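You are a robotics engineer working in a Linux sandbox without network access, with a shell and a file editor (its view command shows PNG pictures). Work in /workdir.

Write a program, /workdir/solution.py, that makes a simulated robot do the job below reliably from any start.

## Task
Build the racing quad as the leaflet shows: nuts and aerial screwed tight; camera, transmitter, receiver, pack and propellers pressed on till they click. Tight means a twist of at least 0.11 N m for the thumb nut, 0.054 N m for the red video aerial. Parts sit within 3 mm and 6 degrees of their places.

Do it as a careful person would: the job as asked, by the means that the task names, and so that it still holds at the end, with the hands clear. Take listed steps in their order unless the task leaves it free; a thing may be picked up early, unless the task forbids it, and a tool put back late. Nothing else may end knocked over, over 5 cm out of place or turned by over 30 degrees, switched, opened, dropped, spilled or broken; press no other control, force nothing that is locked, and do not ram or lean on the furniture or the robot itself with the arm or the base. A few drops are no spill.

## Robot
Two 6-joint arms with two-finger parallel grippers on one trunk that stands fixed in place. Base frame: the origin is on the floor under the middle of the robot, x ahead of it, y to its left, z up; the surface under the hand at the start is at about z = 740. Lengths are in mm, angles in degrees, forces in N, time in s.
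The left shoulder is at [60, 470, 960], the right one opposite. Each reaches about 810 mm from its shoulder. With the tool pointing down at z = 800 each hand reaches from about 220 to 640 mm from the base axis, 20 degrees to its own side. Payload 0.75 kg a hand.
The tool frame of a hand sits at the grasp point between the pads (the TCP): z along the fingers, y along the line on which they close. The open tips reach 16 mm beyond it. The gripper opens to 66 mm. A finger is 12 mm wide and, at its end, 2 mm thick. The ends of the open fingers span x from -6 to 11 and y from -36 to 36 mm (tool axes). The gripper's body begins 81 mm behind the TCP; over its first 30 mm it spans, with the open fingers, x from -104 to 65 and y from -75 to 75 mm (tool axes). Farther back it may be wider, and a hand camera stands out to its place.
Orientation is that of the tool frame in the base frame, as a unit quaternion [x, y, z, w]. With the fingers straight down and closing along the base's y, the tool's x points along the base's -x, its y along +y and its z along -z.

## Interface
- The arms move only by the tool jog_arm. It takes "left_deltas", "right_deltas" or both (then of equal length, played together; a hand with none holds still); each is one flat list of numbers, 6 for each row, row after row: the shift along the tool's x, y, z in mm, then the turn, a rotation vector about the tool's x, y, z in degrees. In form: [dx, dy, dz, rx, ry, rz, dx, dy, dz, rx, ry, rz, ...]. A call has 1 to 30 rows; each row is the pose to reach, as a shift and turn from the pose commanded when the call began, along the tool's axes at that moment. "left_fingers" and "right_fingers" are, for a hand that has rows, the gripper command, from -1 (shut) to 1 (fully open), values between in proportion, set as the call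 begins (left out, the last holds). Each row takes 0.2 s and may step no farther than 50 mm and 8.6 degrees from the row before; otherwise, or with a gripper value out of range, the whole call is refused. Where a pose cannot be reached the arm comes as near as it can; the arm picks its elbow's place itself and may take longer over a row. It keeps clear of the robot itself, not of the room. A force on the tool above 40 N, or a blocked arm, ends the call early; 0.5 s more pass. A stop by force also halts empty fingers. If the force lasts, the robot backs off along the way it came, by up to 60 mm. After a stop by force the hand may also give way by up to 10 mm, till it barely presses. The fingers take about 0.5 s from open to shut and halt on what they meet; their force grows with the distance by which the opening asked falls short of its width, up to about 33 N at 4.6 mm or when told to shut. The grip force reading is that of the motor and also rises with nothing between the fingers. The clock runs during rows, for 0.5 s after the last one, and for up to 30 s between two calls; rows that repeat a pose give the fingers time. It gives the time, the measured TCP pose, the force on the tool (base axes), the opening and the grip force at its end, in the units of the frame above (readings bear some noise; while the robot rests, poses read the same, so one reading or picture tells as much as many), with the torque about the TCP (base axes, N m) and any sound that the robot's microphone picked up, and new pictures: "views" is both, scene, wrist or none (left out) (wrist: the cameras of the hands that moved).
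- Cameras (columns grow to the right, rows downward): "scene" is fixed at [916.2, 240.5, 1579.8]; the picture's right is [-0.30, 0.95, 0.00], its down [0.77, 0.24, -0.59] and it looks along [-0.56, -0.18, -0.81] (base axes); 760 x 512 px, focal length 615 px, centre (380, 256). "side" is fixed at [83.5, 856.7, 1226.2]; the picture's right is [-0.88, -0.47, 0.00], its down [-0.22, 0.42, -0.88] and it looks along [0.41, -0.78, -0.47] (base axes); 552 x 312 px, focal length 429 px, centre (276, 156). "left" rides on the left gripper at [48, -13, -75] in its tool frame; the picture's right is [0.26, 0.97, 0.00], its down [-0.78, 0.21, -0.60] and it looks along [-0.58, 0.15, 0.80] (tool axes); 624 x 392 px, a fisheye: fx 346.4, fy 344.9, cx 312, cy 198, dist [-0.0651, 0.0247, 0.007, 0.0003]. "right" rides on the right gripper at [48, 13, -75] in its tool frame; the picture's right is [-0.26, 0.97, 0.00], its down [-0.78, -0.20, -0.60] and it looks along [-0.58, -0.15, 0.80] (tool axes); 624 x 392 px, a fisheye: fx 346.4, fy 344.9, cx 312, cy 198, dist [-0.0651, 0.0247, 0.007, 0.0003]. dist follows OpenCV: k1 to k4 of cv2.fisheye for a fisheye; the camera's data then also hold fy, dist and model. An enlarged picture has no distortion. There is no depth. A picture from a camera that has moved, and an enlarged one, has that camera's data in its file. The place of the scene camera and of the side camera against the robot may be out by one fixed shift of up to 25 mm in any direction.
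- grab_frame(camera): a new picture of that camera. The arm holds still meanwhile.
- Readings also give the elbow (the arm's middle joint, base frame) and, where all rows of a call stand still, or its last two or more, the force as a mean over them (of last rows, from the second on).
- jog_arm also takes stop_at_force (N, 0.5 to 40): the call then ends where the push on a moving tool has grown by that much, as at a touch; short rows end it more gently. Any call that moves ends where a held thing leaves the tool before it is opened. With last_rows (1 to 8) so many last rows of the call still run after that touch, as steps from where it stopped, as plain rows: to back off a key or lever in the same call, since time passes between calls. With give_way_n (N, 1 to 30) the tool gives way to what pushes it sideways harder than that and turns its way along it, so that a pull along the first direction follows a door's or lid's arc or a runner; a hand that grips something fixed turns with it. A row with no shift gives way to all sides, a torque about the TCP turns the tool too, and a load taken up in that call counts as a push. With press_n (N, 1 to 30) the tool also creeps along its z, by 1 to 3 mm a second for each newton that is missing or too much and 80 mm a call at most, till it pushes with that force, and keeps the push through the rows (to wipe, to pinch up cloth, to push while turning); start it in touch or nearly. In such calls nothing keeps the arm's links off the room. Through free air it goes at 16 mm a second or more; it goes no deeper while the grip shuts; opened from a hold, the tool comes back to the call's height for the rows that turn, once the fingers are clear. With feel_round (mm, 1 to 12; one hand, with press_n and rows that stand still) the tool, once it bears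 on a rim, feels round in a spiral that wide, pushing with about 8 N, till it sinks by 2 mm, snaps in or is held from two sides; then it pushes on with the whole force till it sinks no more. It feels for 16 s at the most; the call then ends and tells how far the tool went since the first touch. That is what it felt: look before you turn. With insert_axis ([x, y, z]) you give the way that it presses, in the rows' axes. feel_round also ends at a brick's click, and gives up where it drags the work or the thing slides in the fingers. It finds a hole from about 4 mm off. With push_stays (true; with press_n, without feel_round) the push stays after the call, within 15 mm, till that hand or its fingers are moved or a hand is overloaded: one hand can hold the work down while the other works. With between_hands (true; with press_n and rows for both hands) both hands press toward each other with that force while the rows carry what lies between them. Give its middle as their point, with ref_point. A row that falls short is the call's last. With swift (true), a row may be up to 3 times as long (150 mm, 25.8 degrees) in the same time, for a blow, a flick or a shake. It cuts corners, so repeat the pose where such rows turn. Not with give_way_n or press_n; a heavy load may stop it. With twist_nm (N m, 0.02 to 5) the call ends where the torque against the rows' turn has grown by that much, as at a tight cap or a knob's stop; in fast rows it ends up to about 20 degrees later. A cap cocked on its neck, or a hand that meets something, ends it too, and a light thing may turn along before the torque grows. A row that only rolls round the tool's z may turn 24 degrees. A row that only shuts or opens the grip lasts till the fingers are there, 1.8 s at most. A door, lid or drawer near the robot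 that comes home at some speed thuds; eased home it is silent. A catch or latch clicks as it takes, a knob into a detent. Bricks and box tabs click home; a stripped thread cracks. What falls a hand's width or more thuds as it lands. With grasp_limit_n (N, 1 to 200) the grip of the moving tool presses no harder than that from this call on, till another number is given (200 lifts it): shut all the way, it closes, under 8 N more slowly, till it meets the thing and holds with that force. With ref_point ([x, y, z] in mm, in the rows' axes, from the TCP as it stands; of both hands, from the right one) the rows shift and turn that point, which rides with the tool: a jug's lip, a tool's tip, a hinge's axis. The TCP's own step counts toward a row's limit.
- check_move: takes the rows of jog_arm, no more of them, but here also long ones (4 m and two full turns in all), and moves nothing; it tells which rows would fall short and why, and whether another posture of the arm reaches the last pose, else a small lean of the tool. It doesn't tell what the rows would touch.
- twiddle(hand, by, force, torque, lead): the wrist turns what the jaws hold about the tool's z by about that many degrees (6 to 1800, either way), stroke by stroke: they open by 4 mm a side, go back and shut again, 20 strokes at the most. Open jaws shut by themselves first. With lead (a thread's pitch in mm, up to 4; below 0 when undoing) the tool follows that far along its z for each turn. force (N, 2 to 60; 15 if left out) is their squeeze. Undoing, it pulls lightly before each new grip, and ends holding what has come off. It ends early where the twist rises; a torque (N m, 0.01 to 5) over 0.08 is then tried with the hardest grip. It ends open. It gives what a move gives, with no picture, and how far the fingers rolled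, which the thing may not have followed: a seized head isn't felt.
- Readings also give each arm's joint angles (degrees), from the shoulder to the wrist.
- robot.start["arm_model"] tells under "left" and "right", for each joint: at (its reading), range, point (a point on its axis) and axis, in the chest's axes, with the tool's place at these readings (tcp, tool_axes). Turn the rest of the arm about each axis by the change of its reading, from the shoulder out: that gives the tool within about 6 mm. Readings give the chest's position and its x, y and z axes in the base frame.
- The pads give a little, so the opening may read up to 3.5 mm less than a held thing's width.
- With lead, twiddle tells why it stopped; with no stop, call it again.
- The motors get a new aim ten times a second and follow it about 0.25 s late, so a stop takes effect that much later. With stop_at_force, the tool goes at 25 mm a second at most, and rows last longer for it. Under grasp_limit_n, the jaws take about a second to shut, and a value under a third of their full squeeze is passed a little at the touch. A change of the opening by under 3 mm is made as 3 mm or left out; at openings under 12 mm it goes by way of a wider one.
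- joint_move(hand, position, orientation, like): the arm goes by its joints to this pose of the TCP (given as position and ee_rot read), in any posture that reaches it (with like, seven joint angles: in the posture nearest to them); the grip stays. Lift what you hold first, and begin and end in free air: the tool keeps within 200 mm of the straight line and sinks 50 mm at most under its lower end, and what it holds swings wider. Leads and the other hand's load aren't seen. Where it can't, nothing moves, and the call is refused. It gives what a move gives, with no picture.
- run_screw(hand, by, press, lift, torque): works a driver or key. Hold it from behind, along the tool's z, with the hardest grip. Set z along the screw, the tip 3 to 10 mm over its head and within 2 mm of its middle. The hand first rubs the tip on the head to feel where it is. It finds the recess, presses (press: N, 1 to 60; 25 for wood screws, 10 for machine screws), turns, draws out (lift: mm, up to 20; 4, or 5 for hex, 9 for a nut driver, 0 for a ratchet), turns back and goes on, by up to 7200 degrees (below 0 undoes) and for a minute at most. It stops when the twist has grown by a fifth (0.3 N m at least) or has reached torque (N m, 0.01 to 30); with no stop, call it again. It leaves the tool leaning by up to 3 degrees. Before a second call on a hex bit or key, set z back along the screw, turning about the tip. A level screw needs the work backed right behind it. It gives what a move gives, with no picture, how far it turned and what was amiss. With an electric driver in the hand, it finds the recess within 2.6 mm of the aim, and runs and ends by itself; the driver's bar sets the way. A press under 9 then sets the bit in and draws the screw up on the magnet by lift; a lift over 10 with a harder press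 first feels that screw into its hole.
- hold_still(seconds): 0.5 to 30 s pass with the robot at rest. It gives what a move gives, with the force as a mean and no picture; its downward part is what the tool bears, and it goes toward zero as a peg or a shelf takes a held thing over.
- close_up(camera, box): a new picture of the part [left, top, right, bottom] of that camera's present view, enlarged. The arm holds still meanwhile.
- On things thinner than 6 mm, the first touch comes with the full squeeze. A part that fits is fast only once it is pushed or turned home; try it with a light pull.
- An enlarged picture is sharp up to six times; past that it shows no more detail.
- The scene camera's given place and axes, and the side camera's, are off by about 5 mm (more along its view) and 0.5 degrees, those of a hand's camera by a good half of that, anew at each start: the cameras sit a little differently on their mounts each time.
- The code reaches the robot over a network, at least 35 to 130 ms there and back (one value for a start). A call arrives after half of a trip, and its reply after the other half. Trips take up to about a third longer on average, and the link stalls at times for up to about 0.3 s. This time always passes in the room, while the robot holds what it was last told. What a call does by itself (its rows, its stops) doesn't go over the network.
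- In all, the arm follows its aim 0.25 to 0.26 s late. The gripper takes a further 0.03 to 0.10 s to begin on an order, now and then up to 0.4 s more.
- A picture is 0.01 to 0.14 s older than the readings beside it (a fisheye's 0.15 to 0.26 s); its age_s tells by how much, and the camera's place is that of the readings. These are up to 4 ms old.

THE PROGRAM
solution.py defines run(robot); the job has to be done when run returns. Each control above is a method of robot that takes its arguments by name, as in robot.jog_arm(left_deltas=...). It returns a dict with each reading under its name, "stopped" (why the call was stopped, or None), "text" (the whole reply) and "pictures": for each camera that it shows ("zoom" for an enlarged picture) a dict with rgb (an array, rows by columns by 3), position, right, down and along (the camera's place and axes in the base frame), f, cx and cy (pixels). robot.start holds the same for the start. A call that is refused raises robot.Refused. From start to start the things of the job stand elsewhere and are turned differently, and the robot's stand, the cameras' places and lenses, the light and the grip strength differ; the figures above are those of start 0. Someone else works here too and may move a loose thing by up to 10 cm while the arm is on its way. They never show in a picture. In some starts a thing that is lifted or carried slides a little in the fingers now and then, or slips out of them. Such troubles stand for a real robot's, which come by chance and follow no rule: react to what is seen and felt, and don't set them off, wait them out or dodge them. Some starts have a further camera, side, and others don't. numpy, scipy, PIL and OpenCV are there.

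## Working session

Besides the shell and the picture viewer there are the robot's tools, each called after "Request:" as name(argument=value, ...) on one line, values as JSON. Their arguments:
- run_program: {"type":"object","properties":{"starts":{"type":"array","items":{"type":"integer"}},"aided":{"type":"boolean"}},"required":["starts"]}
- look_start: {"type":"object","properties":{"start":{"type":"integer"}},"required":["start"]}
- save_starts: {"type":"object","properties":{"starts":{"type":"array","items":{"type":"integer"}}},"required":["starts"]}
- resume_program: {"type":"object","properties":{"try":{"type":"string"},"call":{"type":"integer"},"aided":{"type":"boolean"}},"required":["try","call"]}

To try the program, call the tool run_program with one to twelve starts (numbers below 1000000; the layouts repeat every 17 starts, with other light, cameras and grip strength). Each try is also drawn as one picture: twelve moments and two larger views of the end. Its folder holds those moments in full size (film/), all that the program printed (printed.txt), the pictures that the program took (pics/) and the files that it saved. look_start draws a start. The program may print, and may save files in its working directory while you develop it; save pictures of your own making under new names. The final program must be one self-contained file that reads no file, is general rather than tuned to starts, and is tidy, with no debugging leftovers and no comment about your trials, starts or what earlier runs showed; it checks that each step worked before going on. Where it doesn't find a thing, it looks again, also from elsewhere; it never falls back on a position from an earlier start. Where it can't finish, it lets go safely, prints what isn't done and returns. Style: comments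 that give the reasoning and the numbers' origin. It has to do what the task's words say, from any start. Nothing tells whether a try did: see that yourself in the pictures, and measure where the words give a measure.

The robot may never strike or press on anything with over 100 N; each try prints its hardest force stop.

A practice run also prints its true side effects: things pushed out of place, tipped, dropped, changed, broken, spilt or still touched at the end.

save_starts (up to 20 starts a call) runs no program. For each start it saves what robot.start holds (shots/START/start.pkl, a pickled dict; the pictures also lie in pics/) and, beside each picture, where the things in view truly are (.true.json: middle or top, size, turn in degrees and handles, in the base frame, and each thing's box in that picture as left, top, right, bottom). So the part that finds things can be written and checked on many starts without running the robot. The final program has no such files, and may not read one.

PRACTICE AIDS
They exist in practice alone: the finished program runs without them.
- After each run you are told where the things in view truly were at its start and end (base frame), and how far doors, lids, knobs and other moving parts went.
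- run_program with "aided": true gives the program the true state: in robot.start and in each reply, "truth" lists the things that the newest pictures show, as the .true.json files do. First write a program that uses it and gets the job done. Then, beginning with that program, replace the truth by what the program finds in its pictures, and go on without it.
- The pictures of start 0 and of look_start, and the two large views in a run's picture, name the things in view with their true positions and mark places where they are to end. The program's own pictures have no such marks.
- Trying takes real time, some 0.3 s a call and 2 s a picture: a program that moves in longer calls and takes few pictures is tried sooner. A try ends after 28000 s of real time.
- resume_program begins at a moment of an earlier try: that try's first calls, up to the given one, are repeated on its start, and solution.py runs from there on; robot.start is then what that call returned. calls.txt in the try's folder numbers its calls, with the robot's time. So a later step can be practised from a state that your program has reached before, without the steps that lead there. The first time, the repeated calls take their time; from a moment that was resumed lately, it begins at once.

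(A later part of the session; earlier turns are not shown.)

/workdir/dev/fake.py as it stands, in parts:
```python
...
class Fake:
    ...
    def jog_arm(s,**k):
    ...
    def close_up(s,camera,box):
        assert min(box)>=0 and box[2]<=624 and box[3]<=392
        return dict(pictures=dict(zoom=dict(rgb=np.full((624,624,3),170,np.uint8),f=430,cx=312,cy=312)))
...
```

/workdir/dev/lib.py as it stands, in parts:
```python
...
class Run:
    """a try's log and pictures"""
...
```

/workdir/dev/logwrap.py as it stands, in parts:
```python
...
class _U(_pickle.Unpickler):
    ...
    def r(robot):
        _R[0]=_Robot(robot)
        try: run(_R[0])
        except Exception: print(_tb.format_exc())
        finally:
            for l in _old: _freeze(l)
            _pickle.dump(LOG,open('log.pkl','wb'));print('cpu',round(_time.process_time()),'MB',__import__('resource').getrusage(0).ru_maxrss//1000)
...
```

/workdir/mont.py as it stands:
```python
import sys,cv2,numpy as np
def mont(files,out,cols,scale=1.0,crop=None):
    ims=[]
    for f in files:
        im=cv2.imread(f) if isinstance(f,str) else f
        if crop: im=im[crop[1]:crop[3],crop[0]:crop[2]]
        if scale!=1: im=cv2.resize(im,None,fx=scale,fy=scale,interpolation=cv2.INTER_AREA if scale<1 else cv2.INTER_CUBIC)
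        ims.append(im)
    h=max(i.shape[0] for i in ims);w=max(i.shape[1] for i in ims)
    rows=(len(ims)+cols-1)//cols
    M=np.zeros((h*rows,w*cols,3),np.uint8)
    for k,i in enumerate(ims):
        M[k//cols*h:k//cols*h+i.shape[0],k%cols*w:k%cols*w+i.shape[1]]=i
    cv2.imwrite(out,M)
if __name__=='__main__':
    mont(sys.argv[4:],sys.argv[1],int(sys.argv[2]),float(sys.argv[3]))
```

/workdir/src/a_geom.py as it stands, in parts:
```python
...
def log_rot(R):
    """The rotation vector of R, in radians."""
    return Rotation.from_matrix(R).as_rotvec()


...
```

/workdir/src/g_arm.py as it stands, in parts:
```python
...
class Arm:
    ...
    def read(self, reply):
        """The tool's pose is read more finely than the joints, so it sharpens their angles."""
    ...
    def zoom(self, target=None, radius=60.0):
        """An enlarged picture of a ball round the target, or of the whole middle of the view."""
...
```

Request:
run_program(starts=[2,6,13,0])

```text
start 2: the program ran to its end; ended at 383 s after 151 calls; force stops 0; side effects: quad arm2 is still touched; picture: runs/017_start2/film.png
truly, at the start (base frame, mm): motor arm middle [604.0, 375.0, 761.0], turned 174.0 degrees; motor arm middle [354.0, 296.0, 768.0], turned -90.0 degrees; motor arm middle [396.0, 296.0, 768.0], turned -90.0 degrees; motor arm middle [438.0, 296.0, 768.0], turned -90.0 degrees; speed controller middle [274.0, 45.0, 751.0], turned 84.0 degrees; flight controller middle [509.0, 243.0, 753.0], turned -177.0 degrees; top plate middle [476.0, 111.0, 755.0], turned 80.0 degrees; nose camera middle [307.0, 361.0, 758.0], turned 140.0 degrees; video transmitter middle [269.0, 239.0, 751.0], turned 137.0 degrees; thumb nut middle [393.0, -155.0, 754.0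], turned 70.0 degrees; thumb nut middle [287.0, -100.0, 754.0], turned 77.0 degrees; thumb nut middle [472.0, -404.0, 745.0], turned -149.0 degrees; thumb nut middle [561.0, 31.0, 754.0], turned -101.0 degrees; satellite receiver middle [398.0, 197.0, 755.0], turned -166.0 degrees; yellow race pack middle [504.0, -139.0, 762.0], turned -100.0 degrees; red video aerial middle [510.0, -270.0, 786.0], turned -90.0 degrees
truly, at the end (base frame, mm): motor arm middle [604.0, 375.0, 761.0], turned 174.0 degrees; motor arm middle [354.0, 296.0, 768.0], turned -90.0 degrees; motor arm middle [396.0, 290.0, 798.0], turned -90.0 degrees; motor arm middle [379.0, -51.0, 768.0], turned -135.0 degrees; speed controller middle [274.0, 45.0, 751.0], turned 85.0 degrees; flight controller middle [509.0, 243.0, 753.0], turned -177.0 degrees; top plate middle [446.0, -207.0, 755.0], turned -90.0 degrees; nose camera middle [307.0, 361.0, 758.0], turned 140.0 degrees; video transmitter middle [269.0, 239.0, 751.0], turned 137.0 degrees; thumb nut middle [393.0, -155.0, 754.0], turned 70.0 degrees; thumb nut middle [287.0, -100.0, 754.0], turned 77.0 degrees; thumb nut middle [472.0, -404.0, 745.0], turned -149.0 degrees; thumb nut middle [561.0, 31.0, 754.0], turned -101.0 degrees; satellite receiver middle [398.0, 197.0, 755.0], turned -166.0 degrees; yellow race pack middle [504.0, -139.0, 762.0], turned -101.0 degrees; red video aerial middle [510.0, -270.0, 786.0], turned -90.0 degrees
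  r = _umath_linalg.det(a, signature=signature)
Traceback (most recent call last):
  File "solution.py", line 2512, in r
    try: run(_R[0])
         ~~~^^^^^^^
  File "solution.py", line 2525, in run
    TAG[0]=s.name;ok=b.bring(b.choose(s),s);print(s.name,'OK' if ok else 'FAILED');checkpoint((b,seats),s.name)
                     ~~~~~~~^^^^^^^^^^^^^^^
  File "solution.py", line 2410, in bring
    if not (self.mount(arm, seat, leg.goal) if onto else self.set_down(arm, leg.goal @ grip)):
            ~~~~~~~~~~^^^^^^^^^^^^^^^^^^^^^
  File "solution.py", line 2319, in mount
    if not self.engage(arm, seat, goal):
           ~~~~~~~~~~~^^^^^^^^^^^^^^^^^
  File "solution.py", line 2288, in engage
    if not self.travel(arm, arm.above(start, apply(arm.in_hand, seat.keys[0]))) or not self.snap_held(arm, seat):
           ~~~~~~~~~~~^^^^^^^^^^^^^^^^^^^^^^^^^^^^^^^^^^^^^^^^^^^^^^^^^^^^^^^^^
  File "solution.py", line 1931, in travel
    return self._go(arm, goal, 3, opening)
           ~~~~~~~~^^^^^^^^^^^^^^^^^^^^^^^
  File "solution.py", line 1945, in _go
    up, down = lift(arm.q), lift(goal)[::-1]
                            ~~~~^^^^^^
  File "solution.py", line 1940, in lift
    ways = [arm.joints(shift(0, 0, height) @ arm.tool_at(q)) for height in (15, 30, 45, 60)]
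                                             ~~~~~~~~~~~^^^
  File "solution.py", line 1056, in tool_at
    return self._patch(T) @ T
           ~~~~~~~~~~~^^^
  File "solution.py", line 1049, in _patch
    way = gap(T, self.patched_at)
  File "solution.py", line 106, in gap
    turn = log_rot(A[..., :3, :3] @ np.swapaxes(B[..., :3, :3], -1, -2))
  File "solution.py", line 35, in log_rot
    return Rotation.from_matrix(R).as_rotvec()
           ~~~~~~~~~~~~~~~~~~~~^^^
  File "scipy/spatial/transform/_rotation.pyx", line 1159, in scipy.spatial.transform._rotation.Rotation.from_matrix
numpy.linalg.LinAlgError: SVD did not converge

cpu 51 MB 382

start 6: the program ran to its end; ended at 1311 s after 582 calls; force stops 0; side effects: none; picture: runs/017_start6/film.png
truly, at the start (base frame, mm): motor arm middle [312.0, 196.0, 768.0], turned -90.0 degrees; motor arm middle [354.0, 196.0, 768.0], turned -90.0 degrees; motor arm middle [396.0, 196.0, 768.0], turned -90.0 degrees; motor arm middle [438.0, 196.0, 768.0], turned -90.0 degrees; speed controller middle [290.0, -106.0, 753.0], turned -150.0 degrees; flight controller middle [339.0, 16.0, 753.0], turned -107.0 degrees; top plate middle [520.0, 204.0, 763.0], turned 0.0 degrees; nose camera middle [269.0, 31.0, 753.0], turned 180.0 degrees; video transmitter middle [489.0, 35.0, 760.0], turned -66.0 degrees; thumb nut middle [546.0, -184.0, 754.0], turned 53.0 degrees; thumb nut middle [460.0, -215.0, 754.0], turned 166.0 degrees; thumb nut middle [267.0, -337.0, 745.0], turned 18.0 degrees; thumb nut middle [484.0, -484.0, 754.0], turned 23.0 degrees; satellite receiver middle [557.0, 81.0, 755.0], turned 177.0 degrees; yellow race pack middle [409.0, -268.0, 762.0], turned 90.0 degrees; red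 video aerial middle [510.0, -370.0, 786.0], turned -90.0 degrees
truly, at the end (base frame, mm): motor arm middle [482.0, -151.0, 768.0], turned -45.0 degrees; motor arm middle [482.0, -49.0, 768.0], turned 43.0 degrees; motor arm middle [380.0, -151.0, 768.0], turned -135.0 degrees; motor arm middle [379.0, -50.0, 768.0], turned 135.0 degrees; speed controller middle [437.0, -100.0, 767.0], turned -90.0 degrees; flight controller middle [430.0, -100.0, 776.0], turned -90.0 degrees; top plate middle [520.0, 204.0, 763.0], turned 0.0 degrees; nose camera middle [269.0, 31.0, 753.0], turned -180.0 degrees; video transmitter middle [489.0, 35.0, 760.0], turned -66.0 degrees; thumb nut middle [482.0, -320.0, 754.0], turned 49.0 degrees; thumb nut middle [460.0, -215.0, 754.0], turned 166.0 degrees; thumb nut middle [267.0, -337.0, 745.0], turned 18.0 degrees; thumb nut middle [484.0, -484.0, 754.0], turned 23.0 degrees; satellite receiver middle [557.0, 81.0, 755.0], turned 177.0 degrees; yellow race pack middle [409.0, -268.0, 762.0], turned 90.0 degrees; red video aerial middle [510.0, -370.0, 786.0], turned -90.0 degrees
missing ['transmitter']
flight controller False ('left', 0.1, True) 52
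thumb nut False ('right', 0.2, True) 72
motor arm True ('left', 4.1, False) 93
motor arm True ('right', 1.0, True) 111
[123] STOPPED stopped in row 7 (right hand): the held thing left the tool; the commanded pose is now the
motor arm True ('right', 11.8, False) 139
motor arm True ('right', 1.3, True) 159
motor arm OK
motor arm True ('left', 0.8, True) 206
motor arm OK
motor arm True ('left', 4.0, False) 240
motor arm True ('right', 0.9, True) 257
motor arm OK
motor arm True ('left', 5.2, True) 316
motor arm OK
speed controller True ('right', 0.2, True) 361
speed controller OK
flight controller True ('left', 3.9, False) 394
[406] STOPPED stopped in row 6 (left hand): the held thing left the tool; the commanded pose is now the 
flight controller True ('left', 4.2, False) 424
flight controller True ('right', 0.2, True) 445
flight controller OK
transmitter True None 551
transmitter True None 557
transmitter True None 563
transmitter True None 569
transmitter True None 575
transmitter True None 581
transmitter FAILED
cpu 112 MB 387

start 13: the program ran to its end; ended at 1543 s after 700 calls; force stops 0; side effects: none; picture: runs/017_start13/film.png
truly, at the start (base frame, mm): motor arm middle [356.0, 271.0, 768.0], turned 86.0 degrees; motor arm middle [404.0, 246.0, 768.0], turned -90.0 degrees; motor arm middle [446.0, 246.0, 768.0], turned -90.0 degrees; motor arm middle [488.0, 246.0, 768.0], turned -90.0 degrees; speed controller middle [316.0, -21.0, 750.0], turned 121.0 degrees; flight controller middle [453.0, 148.0, 753.0], turned 77.0 degrees; top plate middle [570.0, 254.0, 763.0], turned 0.0 degrees; nose camera middle [578.0, 91.0, 758.0], turned -111.0 degrees; video transmitter middle [510.0, 354.0, 749.0], turned 174.0 degrees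; thumb nut middle [524.0, 23.0, 754.0], turned -32.0 degrees; thumb nut middle [485.0, -161.0, 754.0], turned -33.0 degrees; thumb nut middle [346.0, 48.0, 754.0], turned -114.0 degrees; thumb nut middle [354.0, -130.0, 754.0], turned -73.0 degrees; satellite receiver middle [434.0, 86.0, 755.0], turned -100.0 degrees; yellow race pack middle [547.0, -169.0, 762.0], turned -139.0 degrees; red video aerial middle [560.0, -320.0, 786.0], turned -90.0 degrees
truly, at the end (base frame, mm): motor arm middle [532.0, 0.0, 768.0], turned 43.0 degrees; motor arm middle [531.0, -101.0, 768.0], turned -45.0 degrees; motor arm middle [429.0, -101.0, 768.0], turned -135.0 degrees; motor arm middle [429.0, 1.0, 768.0], turned 135.0 degrees; speed controller middle [486.0, -50.0, 767.0], turned -90.0 degrees; flight controller middle [480.0, -50.0, 776.0], turned -90.0 degrees; top plate middle [480.0, -50.0, 793.0], turned -90.0 degrees; nose camera middle [408.0, -49.0, 770.0], turned -91.0 degrees; video transmitter middle [552.0, -50.0, 772.0], turned -90.0 degrees; thumb nut middle [507.0, 124.0, 754.0], turned -33.0 degrees; thumb nut middle [485.0, -161.0, 754.0], turned -33.0 degrees; thumb nut middle [346.0, 48.0, 754.0], turned -114.0 degrees; thumb nut middle [354.0, -130.0, 754.0], turned -73.0 degrees; satellite receiver middle [434.0, 86.0, 755.0], turned -100.0 degrees; yellow race pack middle [488.0, -246.0, 762.0], turned -91.0 degrees; red video aerial middle [560.0, -320.0, 786.0], turned -90.0 degrees
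missing ['transmitter', 'thumb nut']
pack False ('right', 0.2, True) 50
thumb nut False ('left', 1.6, True) 68
motor arm True ('left', 4.4, False) 88
motor arm True ('right', 1.3, True) 107
motor arm OK
motor arm True ('left', 1.1, True) 139
motor arm OK
motor arm True ('left', 7.2, False) 181
motor arm True ('right', 4.1, True) 200
motor arm OK
motor arm True ('left', 5.6, True) 248
motor arm OK
speed controller True ('right', 0.3, True) 286
speed controller OK
flight controller True ('left', 4.5, False) 337
flight controller True ('right', 1.7, True) 360
flight controller OK
transmitter True ('left', 17.2, False) 463
transmitter True ('left', 12.9, False) 486
transmitter True ('right', 6.1, True) 508
[543] heard: snap
transmitter OK
camera True ('left', 9.8, False) 560
camera True ('right', 2.8, True) 582
[635] heard: snap
camera OK
top plate True ('left', 10.3, False) 650
top plate True ('left', 7.1, True) 665
top plate OK
cpu 107 MB 437

start 0: the program ran to its end; ended at 1654 s after 780 calls; force stops 0; side effects: none; picture: runs/017_start0/film.png
truly, at the start (base frame, mm): motor arm middle [392.0, 291.0, 765.0], turned 3.0 degrees; motor arm middle [404.0, 396.0, 768.0], turned -90.0 degrees; motor arm middle [446.0, 396.0, 768.0], turned -90.0 degrees; motor arm middle [488.0, 396.0, 768.0], turned -90.0 degrees; speed controller middle [317.0, 107.0, 750.0], turned 90.0 degrees; flight controller middle [519.0, 207.0, 753.0], turned -171.0 degrees; top plate middle [570.0, 404.0, 763.0], turned 0.0 degrees; nose camera middle [308.0, 428.0, 752.0], turned 158.0 degrees; video transmitter middle [370.0, 16.0, 760.0], turned 100.0 degrees; thumb nut middle [605.0, -14.0, 754.0], turned -64.0 degrees; thumb nut middle [316.0, -156.0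, 745.0], turned 172.0 degrees; thumb nut middle [524.0, -279.0, 754.0], turned -149.0 degrees; thumb nut middle [594.0, 180.0, 754.0], turned 27.0 degrees; satellite receiver middle [616.0, 58.0, 755.0], turned -68.0 degrees; yellow race pack middle [523.0, -15.0, 762.0], turned -173.0 degrees; red video aerial middle [560.0, -170.0, 786.0], turned -90.0 degrees
truly, at the end (base frame, mm): motor arm middle [430.0, 151.0, 768.0], turned 135.0 degrees; motor arm middle [430.0, 50.0, 768.0], turned -135.0 degrees; motor arm middle [532.0, 150.0, 768.0], turned 45.0 degrees; motor arm middle [531.0, 50.0, 768.0], turned -45.0 degrees; speed controller middle [487.0, 100.0, 767.0], turned -90.0 degrees; flight controller middle [481.0, 100.0, 776.0], turned -90.0 degrees; top plate middle [480.0, 101.0, 793.0], turned -90.0 degrees; nose camera middle [409.0, 101.0, 770.0], turned -90.0 degrees; video transmitter middle [553.0, 100.0, 772.0], turned -91.0 degrees; thumb nut middle [605.0, -14.0, 754.0], turned -64.0 degrees; thumb nut middle [316.0, -156.0, 745.0], turned 172.0 degrees; thumb nut middle [524.0, -279.0, 754.0], turned -149.0 degrees; thumb nut middle [356.0, -71.0, 754.0], turned 28.0 degrees; satellite receiver middle [616.0, 58.0, 755.0], turned -68.0 degrees; yellow race pack middle [384.0, -122.0, 762.0], turned -88.0 degrees; red video aerial middle [560.0, -170.0, 786.0], turned -90.0 degrees
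missing []
pack False ('right', 3.2, True) 50
flight controller False ('left', 0.1, True) 72
transmitter False ('left', 0.1, True) 95
thumb nut False ('left', 1.2, True) 116
motor arm True ('left', 0.8, True) 139
motor arm OK
motor arm True ('left', 0.7, True) 203
motor arm OK
motor arm True ('left', 6.1, True) 240
motor arm OK
motor arm True ('left', 0.9, True) 285
motor arm OK
speed controller True ('left', 0.7, True) 333
speed controller OK
flight controller True ('left', 0.2, True) 379
flight controller OK
transmitter True ('left', 12.3, False) 431
transmitter True ('left', 5.0, True) 455
[563] heard: snap
transmitter OK
camera True ('left', 0.9, True) 578
[634] heard: snap
camera OK
top plate True ('left', 0.2, True) 648
top plate OK
cpu 68 MB 414
```

```bash
cd /workdir; python3 dev/show.py 017_start0 139 430 aim,engage,down,check,press | cut -c1-150
```

```text
163 aim misses=[[0.69 0.21 0.04] [0.67 0.23 -0.07]] tries=0
176 aim misses=[[0.21 1.32 -0.29] [0.19 1.34 -0.26]] tries=1
189 aim misses=[[0.35 -0.55 0.2] [0.37 -0.57 0.2]] tries=2
191 engage misses=[[0.3 0.09 21.42] [0.37 0.02 21.42]] reading=21.39 force=[-0.4 0.3 0.2]
193 down misses=[[0.3 -0.18 -0.23] [0.42 -0.29 -0.24]] force=[-1.3 1.3 3.6]
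199 check q=0.76 misses=[[0.55 0.03 -0.04] [0.65 -0.07 -0.02]] turn=0.5
226 aim misses=[[-0.3 -0.31 -0.45] [-0.32 -0.32 -0.48]] tries=0
228 engage misses=[[-0.43 -0.16 20.7] [-0.43 -0.16 20.72]] reading=20.75 force=[-0.1 0.9 1.5]
230 down misses=[[-0.28 -0.26 0.43] [-0.34 -0.32 0.48]] force=[-1.1 1.0 5.5]
236 check q=0.7 misses=[[-0.02 -0.52 0.27] [-0.05 -0.55 0.3]] turn=0.28
261 aim misses=[[0.33 -0.44 -0.66] [0.32 -0.44 -0.76]] tries=0
263 engage misses=[[0.13 -0.83 25.31] [0.33 -0.61 24.75]] reading=22.86 force=[-0.9 0.7 1.0]
271 aim misses=[[0.05 -0.07 1.07] [0.06 -0.06 1.0]] tries=0
273 engage misses=[[-0.53 0.12 19.52] [-0.46 0.19 19.33]] reading=19.9 force=[-1.4 1.9 0.8]
275 down misses=[[-0.04 -0.09 0.84] [0.06 0.01 0.78]] force=[-4.8 3.3 3.1]
281 check q=0.73 misses=[[-0.02 0.02 0.33] [0.13 0.18 0.16]] turn=0.88
308 aim misses=[[-0.58 -0.77 0.3] [-0.63 -0.73 -0.13]] tries=0
317 aim misses=[[0.21 -0.53 0.53] [0.24 -0.56 0.58]] tries=1
319 engage misses=[[0.4 -0.53 21.35] [0.39 -0.53 21.33]] reading=21.2 force=[0.7 0.0 1.0]
321 down misses=[[0.67 -0.39 0.7] [0.58 -0.31 0.71]] force=[-0.6 1.0 2.4]
327 check q=0.7 misses=[[0.17 -0.48 0.26] [0.06 -0.38 0.22]] turn=0.51
352 aim misses=[0.58 -0.97 0.32 0.64 1.03 0.43] tries=0
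363 aim misses=[-0.09 0.19 -0.71 0.11 0.22 0.9] tries=1
365 engage misses=[-0.26 0.21 15.73 0.33 0.28 15.86] reading=16.07 force=[1.4 -0.3 0.4]
367 down misses=[0.06 0.0 0.75 0.13 0.08 0.87] force=[-0.7 0.0 5.4]
373 check q=0.73 misses=[0.3 0.07 0.25 0.36 0.14 0.4] turn=0.46
402 aim misses=[1.01 1.42 0.28 1.06 1.47 0.34] tries=0
413 aim misses=[0.04 -0.12 -0.03 0.12 0.2 0.09] tries=1
415 engage misses=[0.66 -0.16 7.47 0.69 0.18 7.57] reading=7.83 force=[-1.0 1.0 0.7]
417 down misses=[0.42 -0.03 1.16 0.48 0.09 1.29] force=[-2.4 2.8 5.0]
419 down misses=[0.51 -0.16 1.02 0.59 0.23 1.17] force=[-4.2 3.2 10.2]
425 check q=0.79 misses=[0.28 -0.02 0.06 0.32 0.06 0.2] turn=0.51
```

```bash
cd /workdir && python3 dev/show.py 017_start0 455 800 engage,down,check,press,grip | cut -c1-150; python3 - <<'EOF'
exec(open('/workdir/dev/lib.py').read())
R=Run('017_start0');r=R.calls[562]['r'];print({k:v for k,v in r.items() if not k.startswith(('left','right')) and k!='text'})
EOF
```

```text
463 grip width=6.6 expected=5.8
491 engage misses=[-0.66 -0.13 5.19 0.72 0.18 5.74] reading=5.08 force=[-2.6 2.0 7.9]
514 engage misses=[0.68 -0.18 5.4 0.7 0.19 5.49] reading=5.3 force=[-3.0 2.6 6.2]
535 engage misses=[0.37 -0.27 5.43 0.53 0.42 5.81] reading=5.38 force=[-3.6 2.6 6.4]
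558 engage misses=[-0.91 0.29 0.21 1.01 0.39 0.53] reading=0.35 force=[0.4 0.7 2.0]
560 down misses=[-0.62 0.14 0.13 0.76 0.27 0.48] force=[-0.2 0.8 1.6]
561 press force=6 read=[-2.67 2.55 8.25] heard=False at=[576.87 100.43 783.27]
562 press force=12 read=[-0.07 0.38 12.36] heard=False at=[576.97 100.71 783.05]
563 press force=18 read=[-0.65 0.32 17.12] heard=False at=[576.66 100.91 782.17]
564 press force=24 read=[-0.37 0.77 22.79] heard=False at=[576.81 101.05 782.15]
565 press force=30 read=[-0.83 0.84 26.38] heard=False at=[576.86 101.02 781.95]
572 check q=0.57 misses=[0.03 -0.14 -0.05 0.31 0.4 0.22] turn=1.46
586 grip width=17.8 expected=19.0
630 engage misses=[0.26 -0.05 0.75 0.28 0.07 0.81] reading=1.21 force=[-1.5 2.1 6.3]
632 down misses=[0.26 -0.15 0.69 0.26 0.16 0.76] force=[-2.3 2.2 8.8]
633 press force=6 read=[-3.58 3.29 14.26] heard=False at=[435.94 100.07 775.21]
634 press force=12 read=[-3.68 3.11 18.86] heard=False at=[435.83 100.4 774.39]
635 press force=18 read=[-2.46 2.24 23.1] heard=False at=[435.85 100.31 774.41]
636 press force=24 read=[-2.02 1.68 28.87] heard=False at=[435.9 100.29 774.4]
637 press force=30 read=[-1.08 1.21 31.06] heard=False at=[435.9 100.3 774.4]
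644 check q=0.86 misses=[0.0 0.06 0.3 0.02 0.07 0.32] turn=0.13
656 grip width=39.9 expected=41.2
679 engage misses=[1.04 -0.9 11.46 1.13 1.05 13.17] reading=11.64 force=[-1.9 1.5 6.5]
743 engage misses=[2.18 -1.94 12.88 2.25 2.11 13.43] reading=13.18 force=[-1.7 1.6 10.3]
749 engage misses=[0.83 -0.95 10.4 0.95 1.07 13.57] reading=11.08 force=[-0.5 1.0 6.5]
770 engage misses=[1.12 0.63 7.06 1.13 0.65 7.33] reading=7.31 force=[-0.6 0.1 1.2]
772 down misses=[1.31 -0.11 0.93 1.38 0.3 1.04] force=[-1.5 0.7 5.3]
778 check q=0.77 misses=[0.14 0.75 0.45 0.18 0.84 0.45] turn=0.1
{'stopped': None, 'time_s': 1214.7, 'heard': 'snap'}
```

```bash
cd /workdir && python3 dev/show.py 017_start0 460 780 aim,engage | cut -c1-150; cat > /tmp/t.py <<'EOF'
exec(open('/workdir/dev/lib.py').read())
R=Run('017_start0')
S=[s for s in R.sends if 660<=s['n']<=745 and s['by']=='settle']
for s in S[:26]: print(s['n'],'q-aim',s['q']-s['aim'],'way',s['way'].astype(int),'tool',s['tool'][:3,3])
print(S[0]['q'])
EOF
python3 /tmp/t.py
```

```text
480 aim misses=[-0.45 -0.87 0.62 0.49 0.91 0.66] tries=0
489 aim misses=[-0.3 -0.3 -0.54 0.32 0.31 0.6] tries=1
491 engage misses=[-0.66 -0.13 5.19 0.72 0.18 5.74] reading=5.08 force=[-2.6 2.0 7.9]
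505 aim misses=[0.25 0.87 -1.1 0.25 0.88 1.26] tries=0
512 aim misses=[0.04 -0.12 -0.87 0.05 0.13 0.97] tries=1
514 engage misses=[0.68 -0.18 5.4 0.7 0.19 5.49] reading=5.3 force=[-3.0 2.6 6.2]
524 aim misses=[0.13 0.9 -0.01 0.15 0.92 0.07] tries=0
533 aim misses=[-0.34 0.43 0.09 0.37 0.46 0.12] tries=1
535 engage misses=[0.37 -0.27 5.43 0.53 0.42 5.81] reading=5.38 force=[-3.6 2.6 6.4]
549 aim misses=[0.57 -0.76 0.06 0.62 0.8 0.16] tries=0
556 aim misses=[0.21 -0.17 0.4 0.21 0.17 0.42] tries=1
558 engage misses=[-0.91 0.29 0.21 1.01 0.39 0.53] reading=0.35 force=[0.4 0.7 2.0]
603 aim misses=[1.2 -0.43 -0.9 1.21 0.44 0.94] tries=0
612 aim misses=[-0.73 0.68 -0.46 0.76 0.72 0.51] tries=1
625 aim misses=[-0.73 -0.46 -0.0 0.76 0.49 0.03] tries=2
628 aim misses=[-0.19 0.2 0.96 0.19 0.2 0.97] tries=3
630 engage misses=[0.26 -0.05 0.75 0.28 0.07 0.81] reading=1.21 force=[-1.5 2.1 6.3]
668 aim misses=[0.58 0.01 -0.41 0.59 0.04 0.57] tries=0
677 aim misses=[0.27 0.07 0.12 0.32 0.2 0.24] tries=1
679 engage misses=[1.04 -0.9 11.46 1.13 1.05 13.17] reading=11.64 force=[-1.9 1.5 6.5]
693 aim misses=[-1.39 1.12 -2.05 1.46 1.29 2.4] tries=0
706 aim misses=[-0.59 1.68 -1.37 0.7 1.97 1.71] tries=1
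719 aim misses=[-0.12 -2.07 1.45 0.17 2.2 1.69] tries=2
732 aim misses=[0.61 1.23 -1.27 0.63 1.27 1.35] tries=3
741 aim misses=[0.34 -0.53 0.53 0.37 0.61 0.68] tries=4
743 engage misses=[2.18 -1.94 12.88 2.25 2.11 13.43] reading=13.18 force=[-1.7 1.6 10.3]
747 aim misses=[-0.11 0.27 0.71 0.14 0.35 0.86] tries=0
749 engage misses=[0.83 -0.95 10.4 0.95 1.07 13.57] reading=11.08 force=[-0.5 1.0 6.5]
759 aim misses=[0.29 0.15 0.57 0.4 0.43 0.71] tries=0
768 aim misses=[0.46 0.11 -0.33 0.48 0.15 0.51] tries=1
770 engage misses=[1.12 0.63 7.06 1.13 0.65 7.33] reading=7.31 force=[-0.6 0.1 1.2]
661 q-aim [-0.19  0.11 -0.67  0.17  0.22  0.33] way [ 1  1  1 -1 -1 -1] tool [499.85 100.78 820.91]
663 q-aim [-0.08  0.07 -1.06  0.31  0.65  0.31] way [ 1  1  1 -1 -1 -1] tool [500.91 101.43 823.88]
665 q-aim [-0.19  0.19 -0.82  0.34  0.43  0.3 ] way [ 1  1  1 -1 -1 -1] tool [499.08 100.68 821.18]
667 q-aim [-0.1   0.13 -0.82  0.16  0.42  0.41] way [ 1  1  1 -1 -1 -1] tool [499.33 100.57 822.34]
670 q-aim [-0.11  0.26 -0.86  0.18  0.64  0.2 ] way [ 1  1  1 -1 -1 -1] tool [498.59 101.03 821.42]
672 q-aim [-0.31  0.28 -0.9   0.47  0.72  0.13] way [ 1  1  1 -1 -1 -1] tool [497.94 100.06 821.95]
674 q-aim [-0.08 -0.03 -0.52  0.37  0.05  0.47] way [ 1  1  1 -1 -1 -1] tool [500.51 100.71 823.36]
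676 q-aim [-0.18  0.07 -0.69  0.42  0.28  0.17] way [ 1  1  1 -1 -1 -1] tool [499.21  99.96 823.13]
682 q-aim [-0.21  0.02 -0.8   0.49  0.46 -0.01] way [ 1  1  1 -1 -1 -1] tool [498.62 100.01 824.04]
684 q-aim [-0.03  0.   -0.72  0.33  0.24  0.53] way [ 1  1  1 -1 -1 -1] tool [499.61 100.67 823.33]
686 q-aim [-0.13 -0.11 -0.73  0.33  0.44  0.53] way [ 1  1  1 -1 -1 -1] tool [498.35 100.04 824.34]
688 q-aim [-0.13 -0.06 -0.58  0.41  0.02  0.  ] way [ 1  1  1 -1 -1 -1] tool [498.91  99.86 822.53]
690 q-aim [-0.11  0.09 -0.66  0.34  0.16  0.28] way [ 1  1  1 -1 -1 -1] tool [498.42 100.27 821.55]
692 q-aim [-0.14  0.14 -0.6   0.31  0.44  0.01] way [ 1  1  1 -1 -1 -1] tool [497.17 100.85 821.19]
695 q-aim [-0.12 -0.22 -0.32  0.36  0.18  0.23] way [ 1  1  1 -1 -1 -1] tool [498.03 100.59 823.95]
697 q-aim [-0.28 -0.04 -0.61  0.59  0.16  0.36] way [ 1  1  1 -1 -1 -1] tool [498.39  99.09 823.3 ]
699 q-aim [-0.2  -0.11 -0.19  0.34 -0.12  0.34] way [ 1  1  1 -1 -1 -1] tool [497.64 100.08 821.64]
701 q-aim [-0.25  0.24 -1.04  0.5   0.36  0.36] way [ 1  1  1 -1 -1 -1] tool [499.16  98.92 823.04]
703 q-aim [-0.25 -0.1  -0.19  0.47  0.06  0.17] way [ 1  1  1 -1 -1 -1] tool [497.04 100.89 821.9 ]
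705 q-aim [-0.12  0.08 -0.37  0.39  0.32  0.15] way [ 1  1  1 -1 -1 -1] tool [497.82 101.64 821.41]
708 q-aim [-0.11 -0.28 -0.43  0.37  0.13  0.22] way [ 1  1  1 -1 -1 -1] tool [499.44  99.97 825.75]
710 q-aim [-0.21  0.06 -0.75  0.4   0.32  0.46] way [ 1  1  1 -1 -1 -1] tool [498.56  99.26 823.03]
712 q-aim [-0.14 -0.23 -0.29  0.48  0.14  0.3 ] way [ 1  1  1 -1 -1 -1] tool [498.39 100.88 823.51]
714 q-aim [-0.11  0.14 -0.7   0.19  0.41  0.2 ] way [ 1  1  1 -1 -1 -1] tool [498.07 100.07 821.66]
716 q-aim [-0.14  0.01 -0.33  0.47  0.27  0.5 ] way [ 1  1  1 -1 -1 -1] tool [497.8  101.19 821.48]
718 q-aim [-0.29  0.01 -0.73  0.39  0.39  0.13] way [ 1  1  1 -1 -1 -1] tool [498.03  98.53 824.04]
[-42.91  52.41  52.92   4.68  75.81 139.97]
```

```bash
cd /workdir && cat > solution.py <<'EOF'
import numpy as np
from scipy.spatial.transform import Rotation
def run(robot):
    r=robot.start
    def show(r,tag): print(tag,r['time_s'],r['left_position'],r['left_ft_force'],r['left_grip_width'],[l for l in r['text'].split('\n') if not l.startswith(('left','right','chest','time'))],{k:v for k,v in r.items() if not k.startswith(('left','right','chest','time','text','pictures','arm_model'))})
    show(r,'start');robot.close_up(camera='left',box=[116,0,508,392])
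    R=Rotation.from_quat(r['left_ee_rot']).as_matrix();ax=(R.T@[0,0,-1.]).tolist()
    r=robot.jog_arm(left_deltas=[0.]*12,press_n=4,feel_round=3,insert_axis=ax);show(r,'feel')
    robot.close_up(camera='left',box=[116,0,508,392])
    r=robot.jog_arm(left_deltas=[0.]*12);show(r,'still')
    r=robot.jog_arm(left_deltas=[0.]*12,press_n=20,feel_round=2,insert_axis=ax);show(r,'feel2')
    robot.close_up(camera='left',box=[116,0,508,392])
EOF
```

```text
(no output)
```

Request:
resume_program(try="017_start0", call=490)

```text
start 0: the program ran to its end; ended at 1109 s after 6 calls; force stops 0; side effects: quad vtx is still touched; picture: runs/018_start0/film.png
truly, at the start (base frame, mm): motor arm middle [392.0, 291.0, 765.0], turned 3.0 degrees; motor arm middle [404.0, 396.0, 768.0], turned -90.0 degrees; motor arm middle [446.0, 396.0, 768.0], turned -90.0 degrees; motor arm middle [488.0, 396.0, 768.0], turned -90.0 degrees; speed controller middle [317.0, 107.0, 750.0], turned 90.0 degrees; flight controller middle [519.0, 207.0, 753.0], turned -171.0 degrees; top plate middle [570.0, 404.0, 763.0], turned 0.0 degrees; nose camera middle [308.0, 428.0, 752.0], turned 158.0 degrees; video transmitter middle [370.0, 16.0, 760.0], turned 100.0 degrees; thumb nut middle [605.0, -14.0, 754.0], turned -64.0 degrees; thumb nut middle [316.0, -156.0, 745.0], turned 172.0 degrees; thumb nut middle [524.0, -279.0, 754.0], turned -149.0 degrees; thumb nut middle [594.0, 180.0, 754.0], turned 27.0 degrees; satellite receiver middle [616.0, 58.0, 755.0], turned -68.0 degrees; yellow race pack middle [523.0, -15.0, 762.0], turned -173.0 degrees; red video aerial middle [560.0, -170.0, 786.0], turned -90.0 degrees
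truly, at the end (base frame, mm): motor arm middle [430.0, 151.0, 769.0], turned 136.0 degrees; motor arm middle [430.0, 50.0, 769.0], turned -136.0 degrees; motor arm middle [532.0, 151.0, 768.0], turned 44.0 degrees; motor arm middle [531.0, 50.0, 768.0], turned -45.0 degrees; speed controller middle [487.0, 101.0, 768.0], turned -90.0 degrees; flight controller middle [480.0, 101.0, 777.0], turned -90.0 degrees; top plate middle [570.0, 404.0, 763.0], turned 0.0 degrees; nose camera middle [308.0, 428.0, 752.0], turned 158.0 degrees; video transmitter middle [553.0, 100.0, 773.0], turned -91.0 degrees; thumb nut middle [605.0, -14.0, 754.0], turned -64.0 degrees; thumb nut middle [316.0, -156.0, 745.0], turned 172.0 degrees; thumb nut middle [524.0, -279.0, 754.0], turned -149.0 degrees; thumb nut middle [356.0, -71.0, 754.0], turned 28.0 degrees; satellite receiver middle [616.0, 58.0, 755.0], turned -68.0 degrees; yellow race pack middle [384.0, -122.0, 762.0], turned -88.0 degrees; red video aerial middle [560.0, -170.0, 786.0], turned -90.0 degrees
start 1077.2 [552.3, 103.9, 791.2] [-1.6, 2.5, 7.5] 6.6 [] {'stopped': None}
feel 1090.2 [549.6, 106.4, 786.5] [-0.7, 1.1, 0.0] 6.6 ['the left tool went since the first touch: [-2.1, 2.7, -4.8]', 'stopped in row 2 (left hand): it sank and bears again, or is held from two sides; the commanded pose is now the measured one'] {'stopped': 'stopped in row 2 (left hand): it sank and bears again, or is held from two sides; the commanded pose is now the measured one', 'the left tool went since the first touch': [-2.1, 2.7, -4.8], 'stopped in row 2 (left hand)': 'it sank and bears again, or is held from two sides; the commanded pose is now the measured one'}
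still 1091.3 [549.6, 106.5, 786.6] [-0.7, -0.3, 0.0] 6.6 [] {'stopped': None}
feel2 1108.8 [550.9, 104.4, 784.8] [-2.8, 1.2, 9.8] 6.6 ['the left tool went since the first touch: [0.2, -0.3, -0.5]'] {'stopped': None, 'the left tool went since the first touch': [0.2, -0.3, -0.5]}
```

```bash
cd /workdir; ls runs/018_start0/pics | head -20; python3 - <<'EOF'
import sys;sys.path.insert(0,'dev')
from mont import mont
import cv2,glob
fs=sorted(glob.glob('runs/018_start0/pics/*zoom.png'))
mont([cv2.imread(f) for f in fs],'pics/m.png',3,.75)
EOF
```

```text
544_zoom.json
544_zoom.png
546_zoom.json
546_zoom.png
549_zoom.json
549_zoom.png
```

View /workdir/pics/m.png

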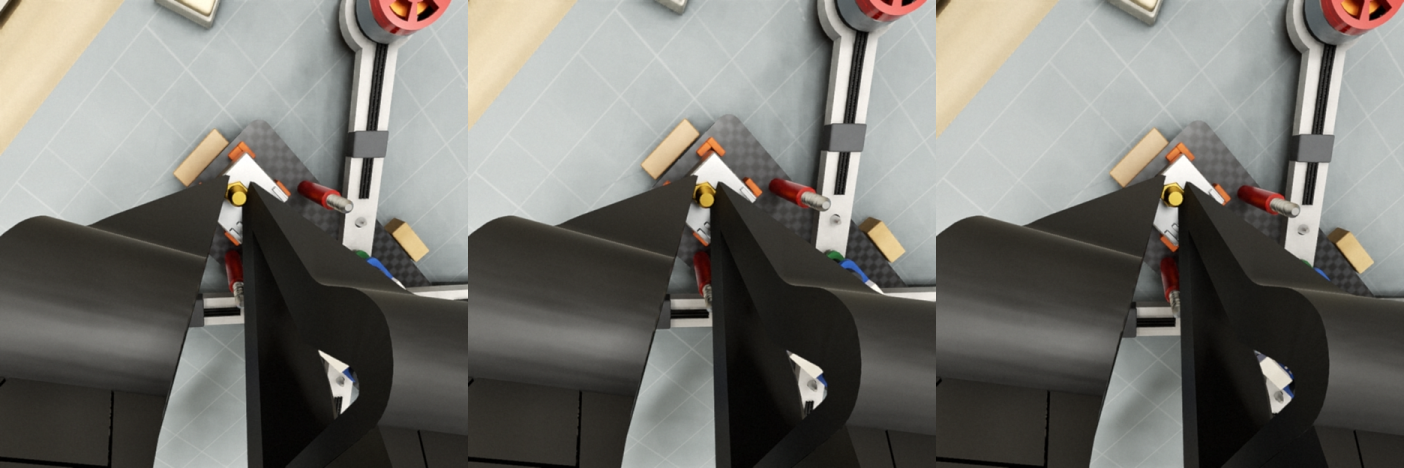

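```bash
cd /workdir; python3 dev/show.py 017_start0 460 565 weigh | cut -c1-100 | awk 'NR<5||NR%3==0'; python3 dev/show.py 017_start0 650 775 weigh | cut -c1-100| awk 'NR<5||NR%3==0'; python3 - <<'EOF'
exec(open('/workdir/dev/lib.py').read())
R=Run('017_start0')
for l in R.pics:
    if 'host' in l and l['n'] in (195,197,199,556,558,560,570,572,768,770,772,776,778): print(l['n'],np.round(l['host'][1:],2),l['host'][0][:3,3],np.degrees(log_rot(l['host'][0][:3,:3])))
print([n['things'][0][1][:3,3] for n in R.notes if n['what']=='state'][0])
EOF
python3 dev/show.py 017_start0 p 556 768 772
```

```text
465 weigh q=0.67 kind=transmitter ih=[-146.6 83.6 -24.4 -8.0 4.0 35.9]
468 weigh q=0.69 kind=transmitter ih=[-146.4 83.0 -24.9 -7.9 3.9 35.5]
480 weigh q=0.59 kind=transmitter ih=[-146.4 82.9 -25.0 -7.9 3.9 35.4]
489 weigh q=0.56 kind=transmitter ih=[-146.4 82.7 -25.2 -8.0 3.9 35.4]
505 weigh q=0.68 kind=transmitter ih=[-146.8 82.5 -29.9 -8.9 5.4 34.7]
524 weigh q=0.68 kind=transmitter ih=[-146.8 82.1 -30.6 -9.1 5.3 34.8]
549 weigh q=0.6 kind=transmitter ih=[-146.5 80.2 -33.2 -9.8 5.1 34.5]
560 weigh q=0.56 kind=transmitter ih=[-146.3 78.3 -34.6 -10.1 4.7 34.8]
658 weigh q=0.66 kind=top plate ih=[179.7 0.4 -0.8 1.2 0.4 21.5]
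660 weigh q=0.71 kind=top plate ih=[179.8 0.4 -0.8 1.2 0.4 21.5]
668 weigh q=0.72 kind=top plate ih=[179.8 0.4 -0.8 1.2 0.3 21.5]
677 weigh q=0.72 kind=top plate ih=[179.8 0.3 -0.8 1.2 0.3 21.5]
693 weigh q=0.69 kind=top plate ih=[179.8 0.4 2.7 1.0 0.3 21.5]
732 weigh q=0.68 kind=top plate ih=[179.8 0.3 2.4 1.0 0.3 21.6]
747 weigh q=0.67 kind=top plate ih=[179.8 0.4 4.0 1.0 0.3 21.6]
768 weigh q=0.68 kind=top plate ih=[179.7 0.5 9.3 0.8 0.3 21.8]
197 [0.75 0.78] [499.67 100.76 757.98] [-0.13 -0.18 -0.35]
199 [0.66 0.71] [499.64 100.91 758.02] [ 0.08 -0.11 -0.35]
556 [0.6  0.66] [500.18  99.88 757.41] [ 0.16 -0.23 -0.37]
558 [0.63 0.69] [500.25  99.94 757.51] [ 0.12 -0.17 -0.44]
560 [0.62 0.69] [500.27  99.93 757.52] [ 0.03 -0.19 -0.43]
570 [0.6  0.68] [500.46 100.19 757.57] [ 0.08 -0.16 -0.89]
572 [0.67 0.74] [500.52 100.21 757.68] [ 0.07  0.01 -0.69]
768 [0.86 0.7 ] [500.15 100.18 757.4 ] [ 0.06 -0.14 -0.02]
770 [0.52 0.59] [500.27 100.13 757.47] [ 0.13 -0.09  0.04]
772 [0.64 0.69] [500.04 100.35 757.68] [-0.18  0.06 -0.11]
776 [0.59 0.66] [500.64 100.37 758.13] [ 0.13 -0.07 -0.18]
778 [0.56 0.65] [500.42 100.04 758.07] [-0.06  0.04 -0.24]
[500.13  99.88 757.37]
```

View /workdir/pics/m.png

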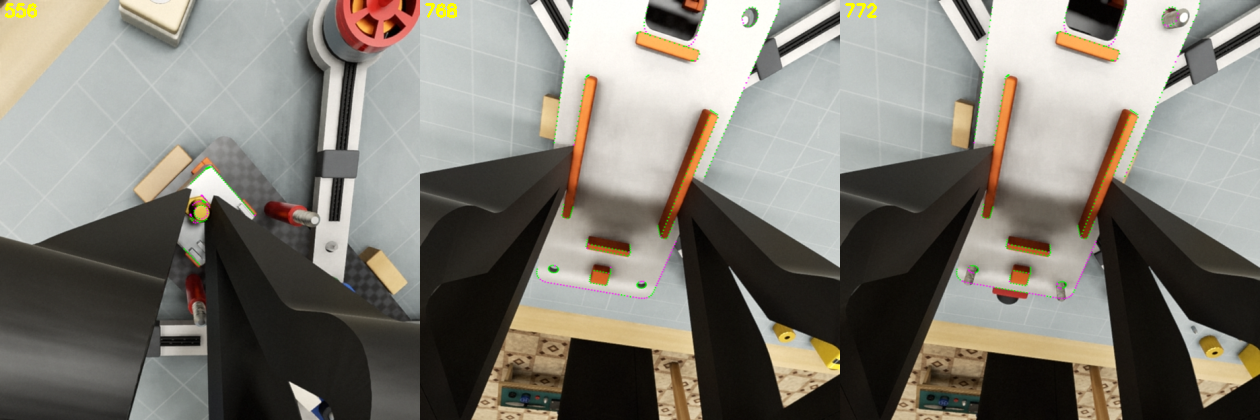

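```bash
cd /workdir && for s in 13 6; do echo == $s; python3 - $s <<'EOF'
exec(open('/workdir/dev/lib.py').read())
R=Run('017_start'+sys.argv[1]);last=None;tag=None
for n in R.notes:
    if n['what']=='aim': last=n
    if n['what']=='engage': print(n['call'],n['tag'][:9],'aim',last['misses'][0],'t',last['tries'],'eng',n['misses'][0],'F',n['force'])
    if n['what']=='check': print('     check',n['misses'][0],round(n['turn'],1),round(n['q'],2))
EOF
done
```

```text
== 13
126 motor arm aim [-0.3  -0.04  0.67] t 0 eng [-0.6  -0.34 21.02] F [0.6 0.4 0.5]
     check [0.21 0.38 0.53] 0.4 0.72
169 motor arm aim [-0.36  0.04 -0.16] t 1 eng [-0.33 -0.11 21.73] F [ 0.3 -0.8  0.9]
     check [ 0.07 -0.55  0.34] 0.4 0.74
235 motor arm aim [0.2  0.3  0.95] t 1 eng [-0.18 -0.04 21.94] F [-2.1 -0.2  0.5]
     check [-0.12 -0.33  0.32] 0.3 0.68
268 motor arm aim [ 0.09 -0.14 -0.15] t 0 eng [ 0.16 -0.23 22.16] F [0.  1.4 0.2]
     check [ 0.57 -0.01 -0.24] 0.8 0.67
321 speed con aim [ 0.07  0.14 -0.33] t 1 eng [-0.04 -0.14 16.48] F [-1.9 -1.6  1.2]
     check [0.07 0.34 0.27] 0.4 0.54
396 flight co aim [ 0.03  0.1  -0.15] t 2 eng [0.07 0.25 8.71] F [-0.8  0.4  0.3]
     check [-0.19  0.12  0.13] 0.1 0.7
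539 transmitt aim [-0.03  0.2   1.52] t 1 eng [-0.01  0.39  2.19] F [ 0.2 -0.3  1.1]
     check [ 0.14 -0.14  0.15] 1.2 0.57
604 camera aim [-0.29  0.06 -0.7 ] t 0 eng [0.36 0.63 5.18] F [-1.4 -1.7 13.5]
631 camera aim [-0.19  0.33 -0.37] t 1 eng [ 0.15 -0.29  1.4 ] F [-1.6 -2.4  4.1]
     check [ 0.02 -0.11  0.29] 0.5 0.84
688 top plate aim [ 0.04 -0.47 -0.05] t 0 eng [-0.71  0.79  2.18] F [-1.8  3.2  0.9]
     check [ 0.4  -0.28  0.72] 0.3 0.6
== 6
191 motor arm aim [-0.19  0.22  0.17] t 1 eng [ 0.07 -0.13 19.57] F [-1.8  0.1  1.5]
     check [0.77 0.18 0.26] 0.4 0.69
228 motor arm aim [ 0.47 -0.16  0.3 ] t 0 eng [-0.11  0.32 20.09] F [-0.3  0.6  0.7]
     check [ 0.14 -0.64  0.28] 0.4 0.73
303 motor arm aim [-0.21  0.44 -0.24] t 2 eng [ 0.05  0.22 21.85] F [0.7 0.6 0. ]
     check [-0.27 -0.33  0.38] 0.3 0.74
341 motor arm aim [ 0.11  0.28 -0.9 ] t 0 eng [-0.34  0.43 22.95] F [ 0.3 -0.5  0.4]
     check [-0.04  0.47  0.39] 2.0 0.71
380 speed con aim [ 0.58 -0.22  0.32] t 1 eng [-0.52 -0.   15.04] F [-0.1 -0.1  1. ]
     check [0.27 0.29 0.21] 0.8 0.7
486 flight co aim [-0.19  0.27 -0.97] t 1 eng [ 0.13 -0.1   8.22] F [1.1 0.1 0.5]
     check [-0.39 -0.07 -0.01] 0.5 0.74
```

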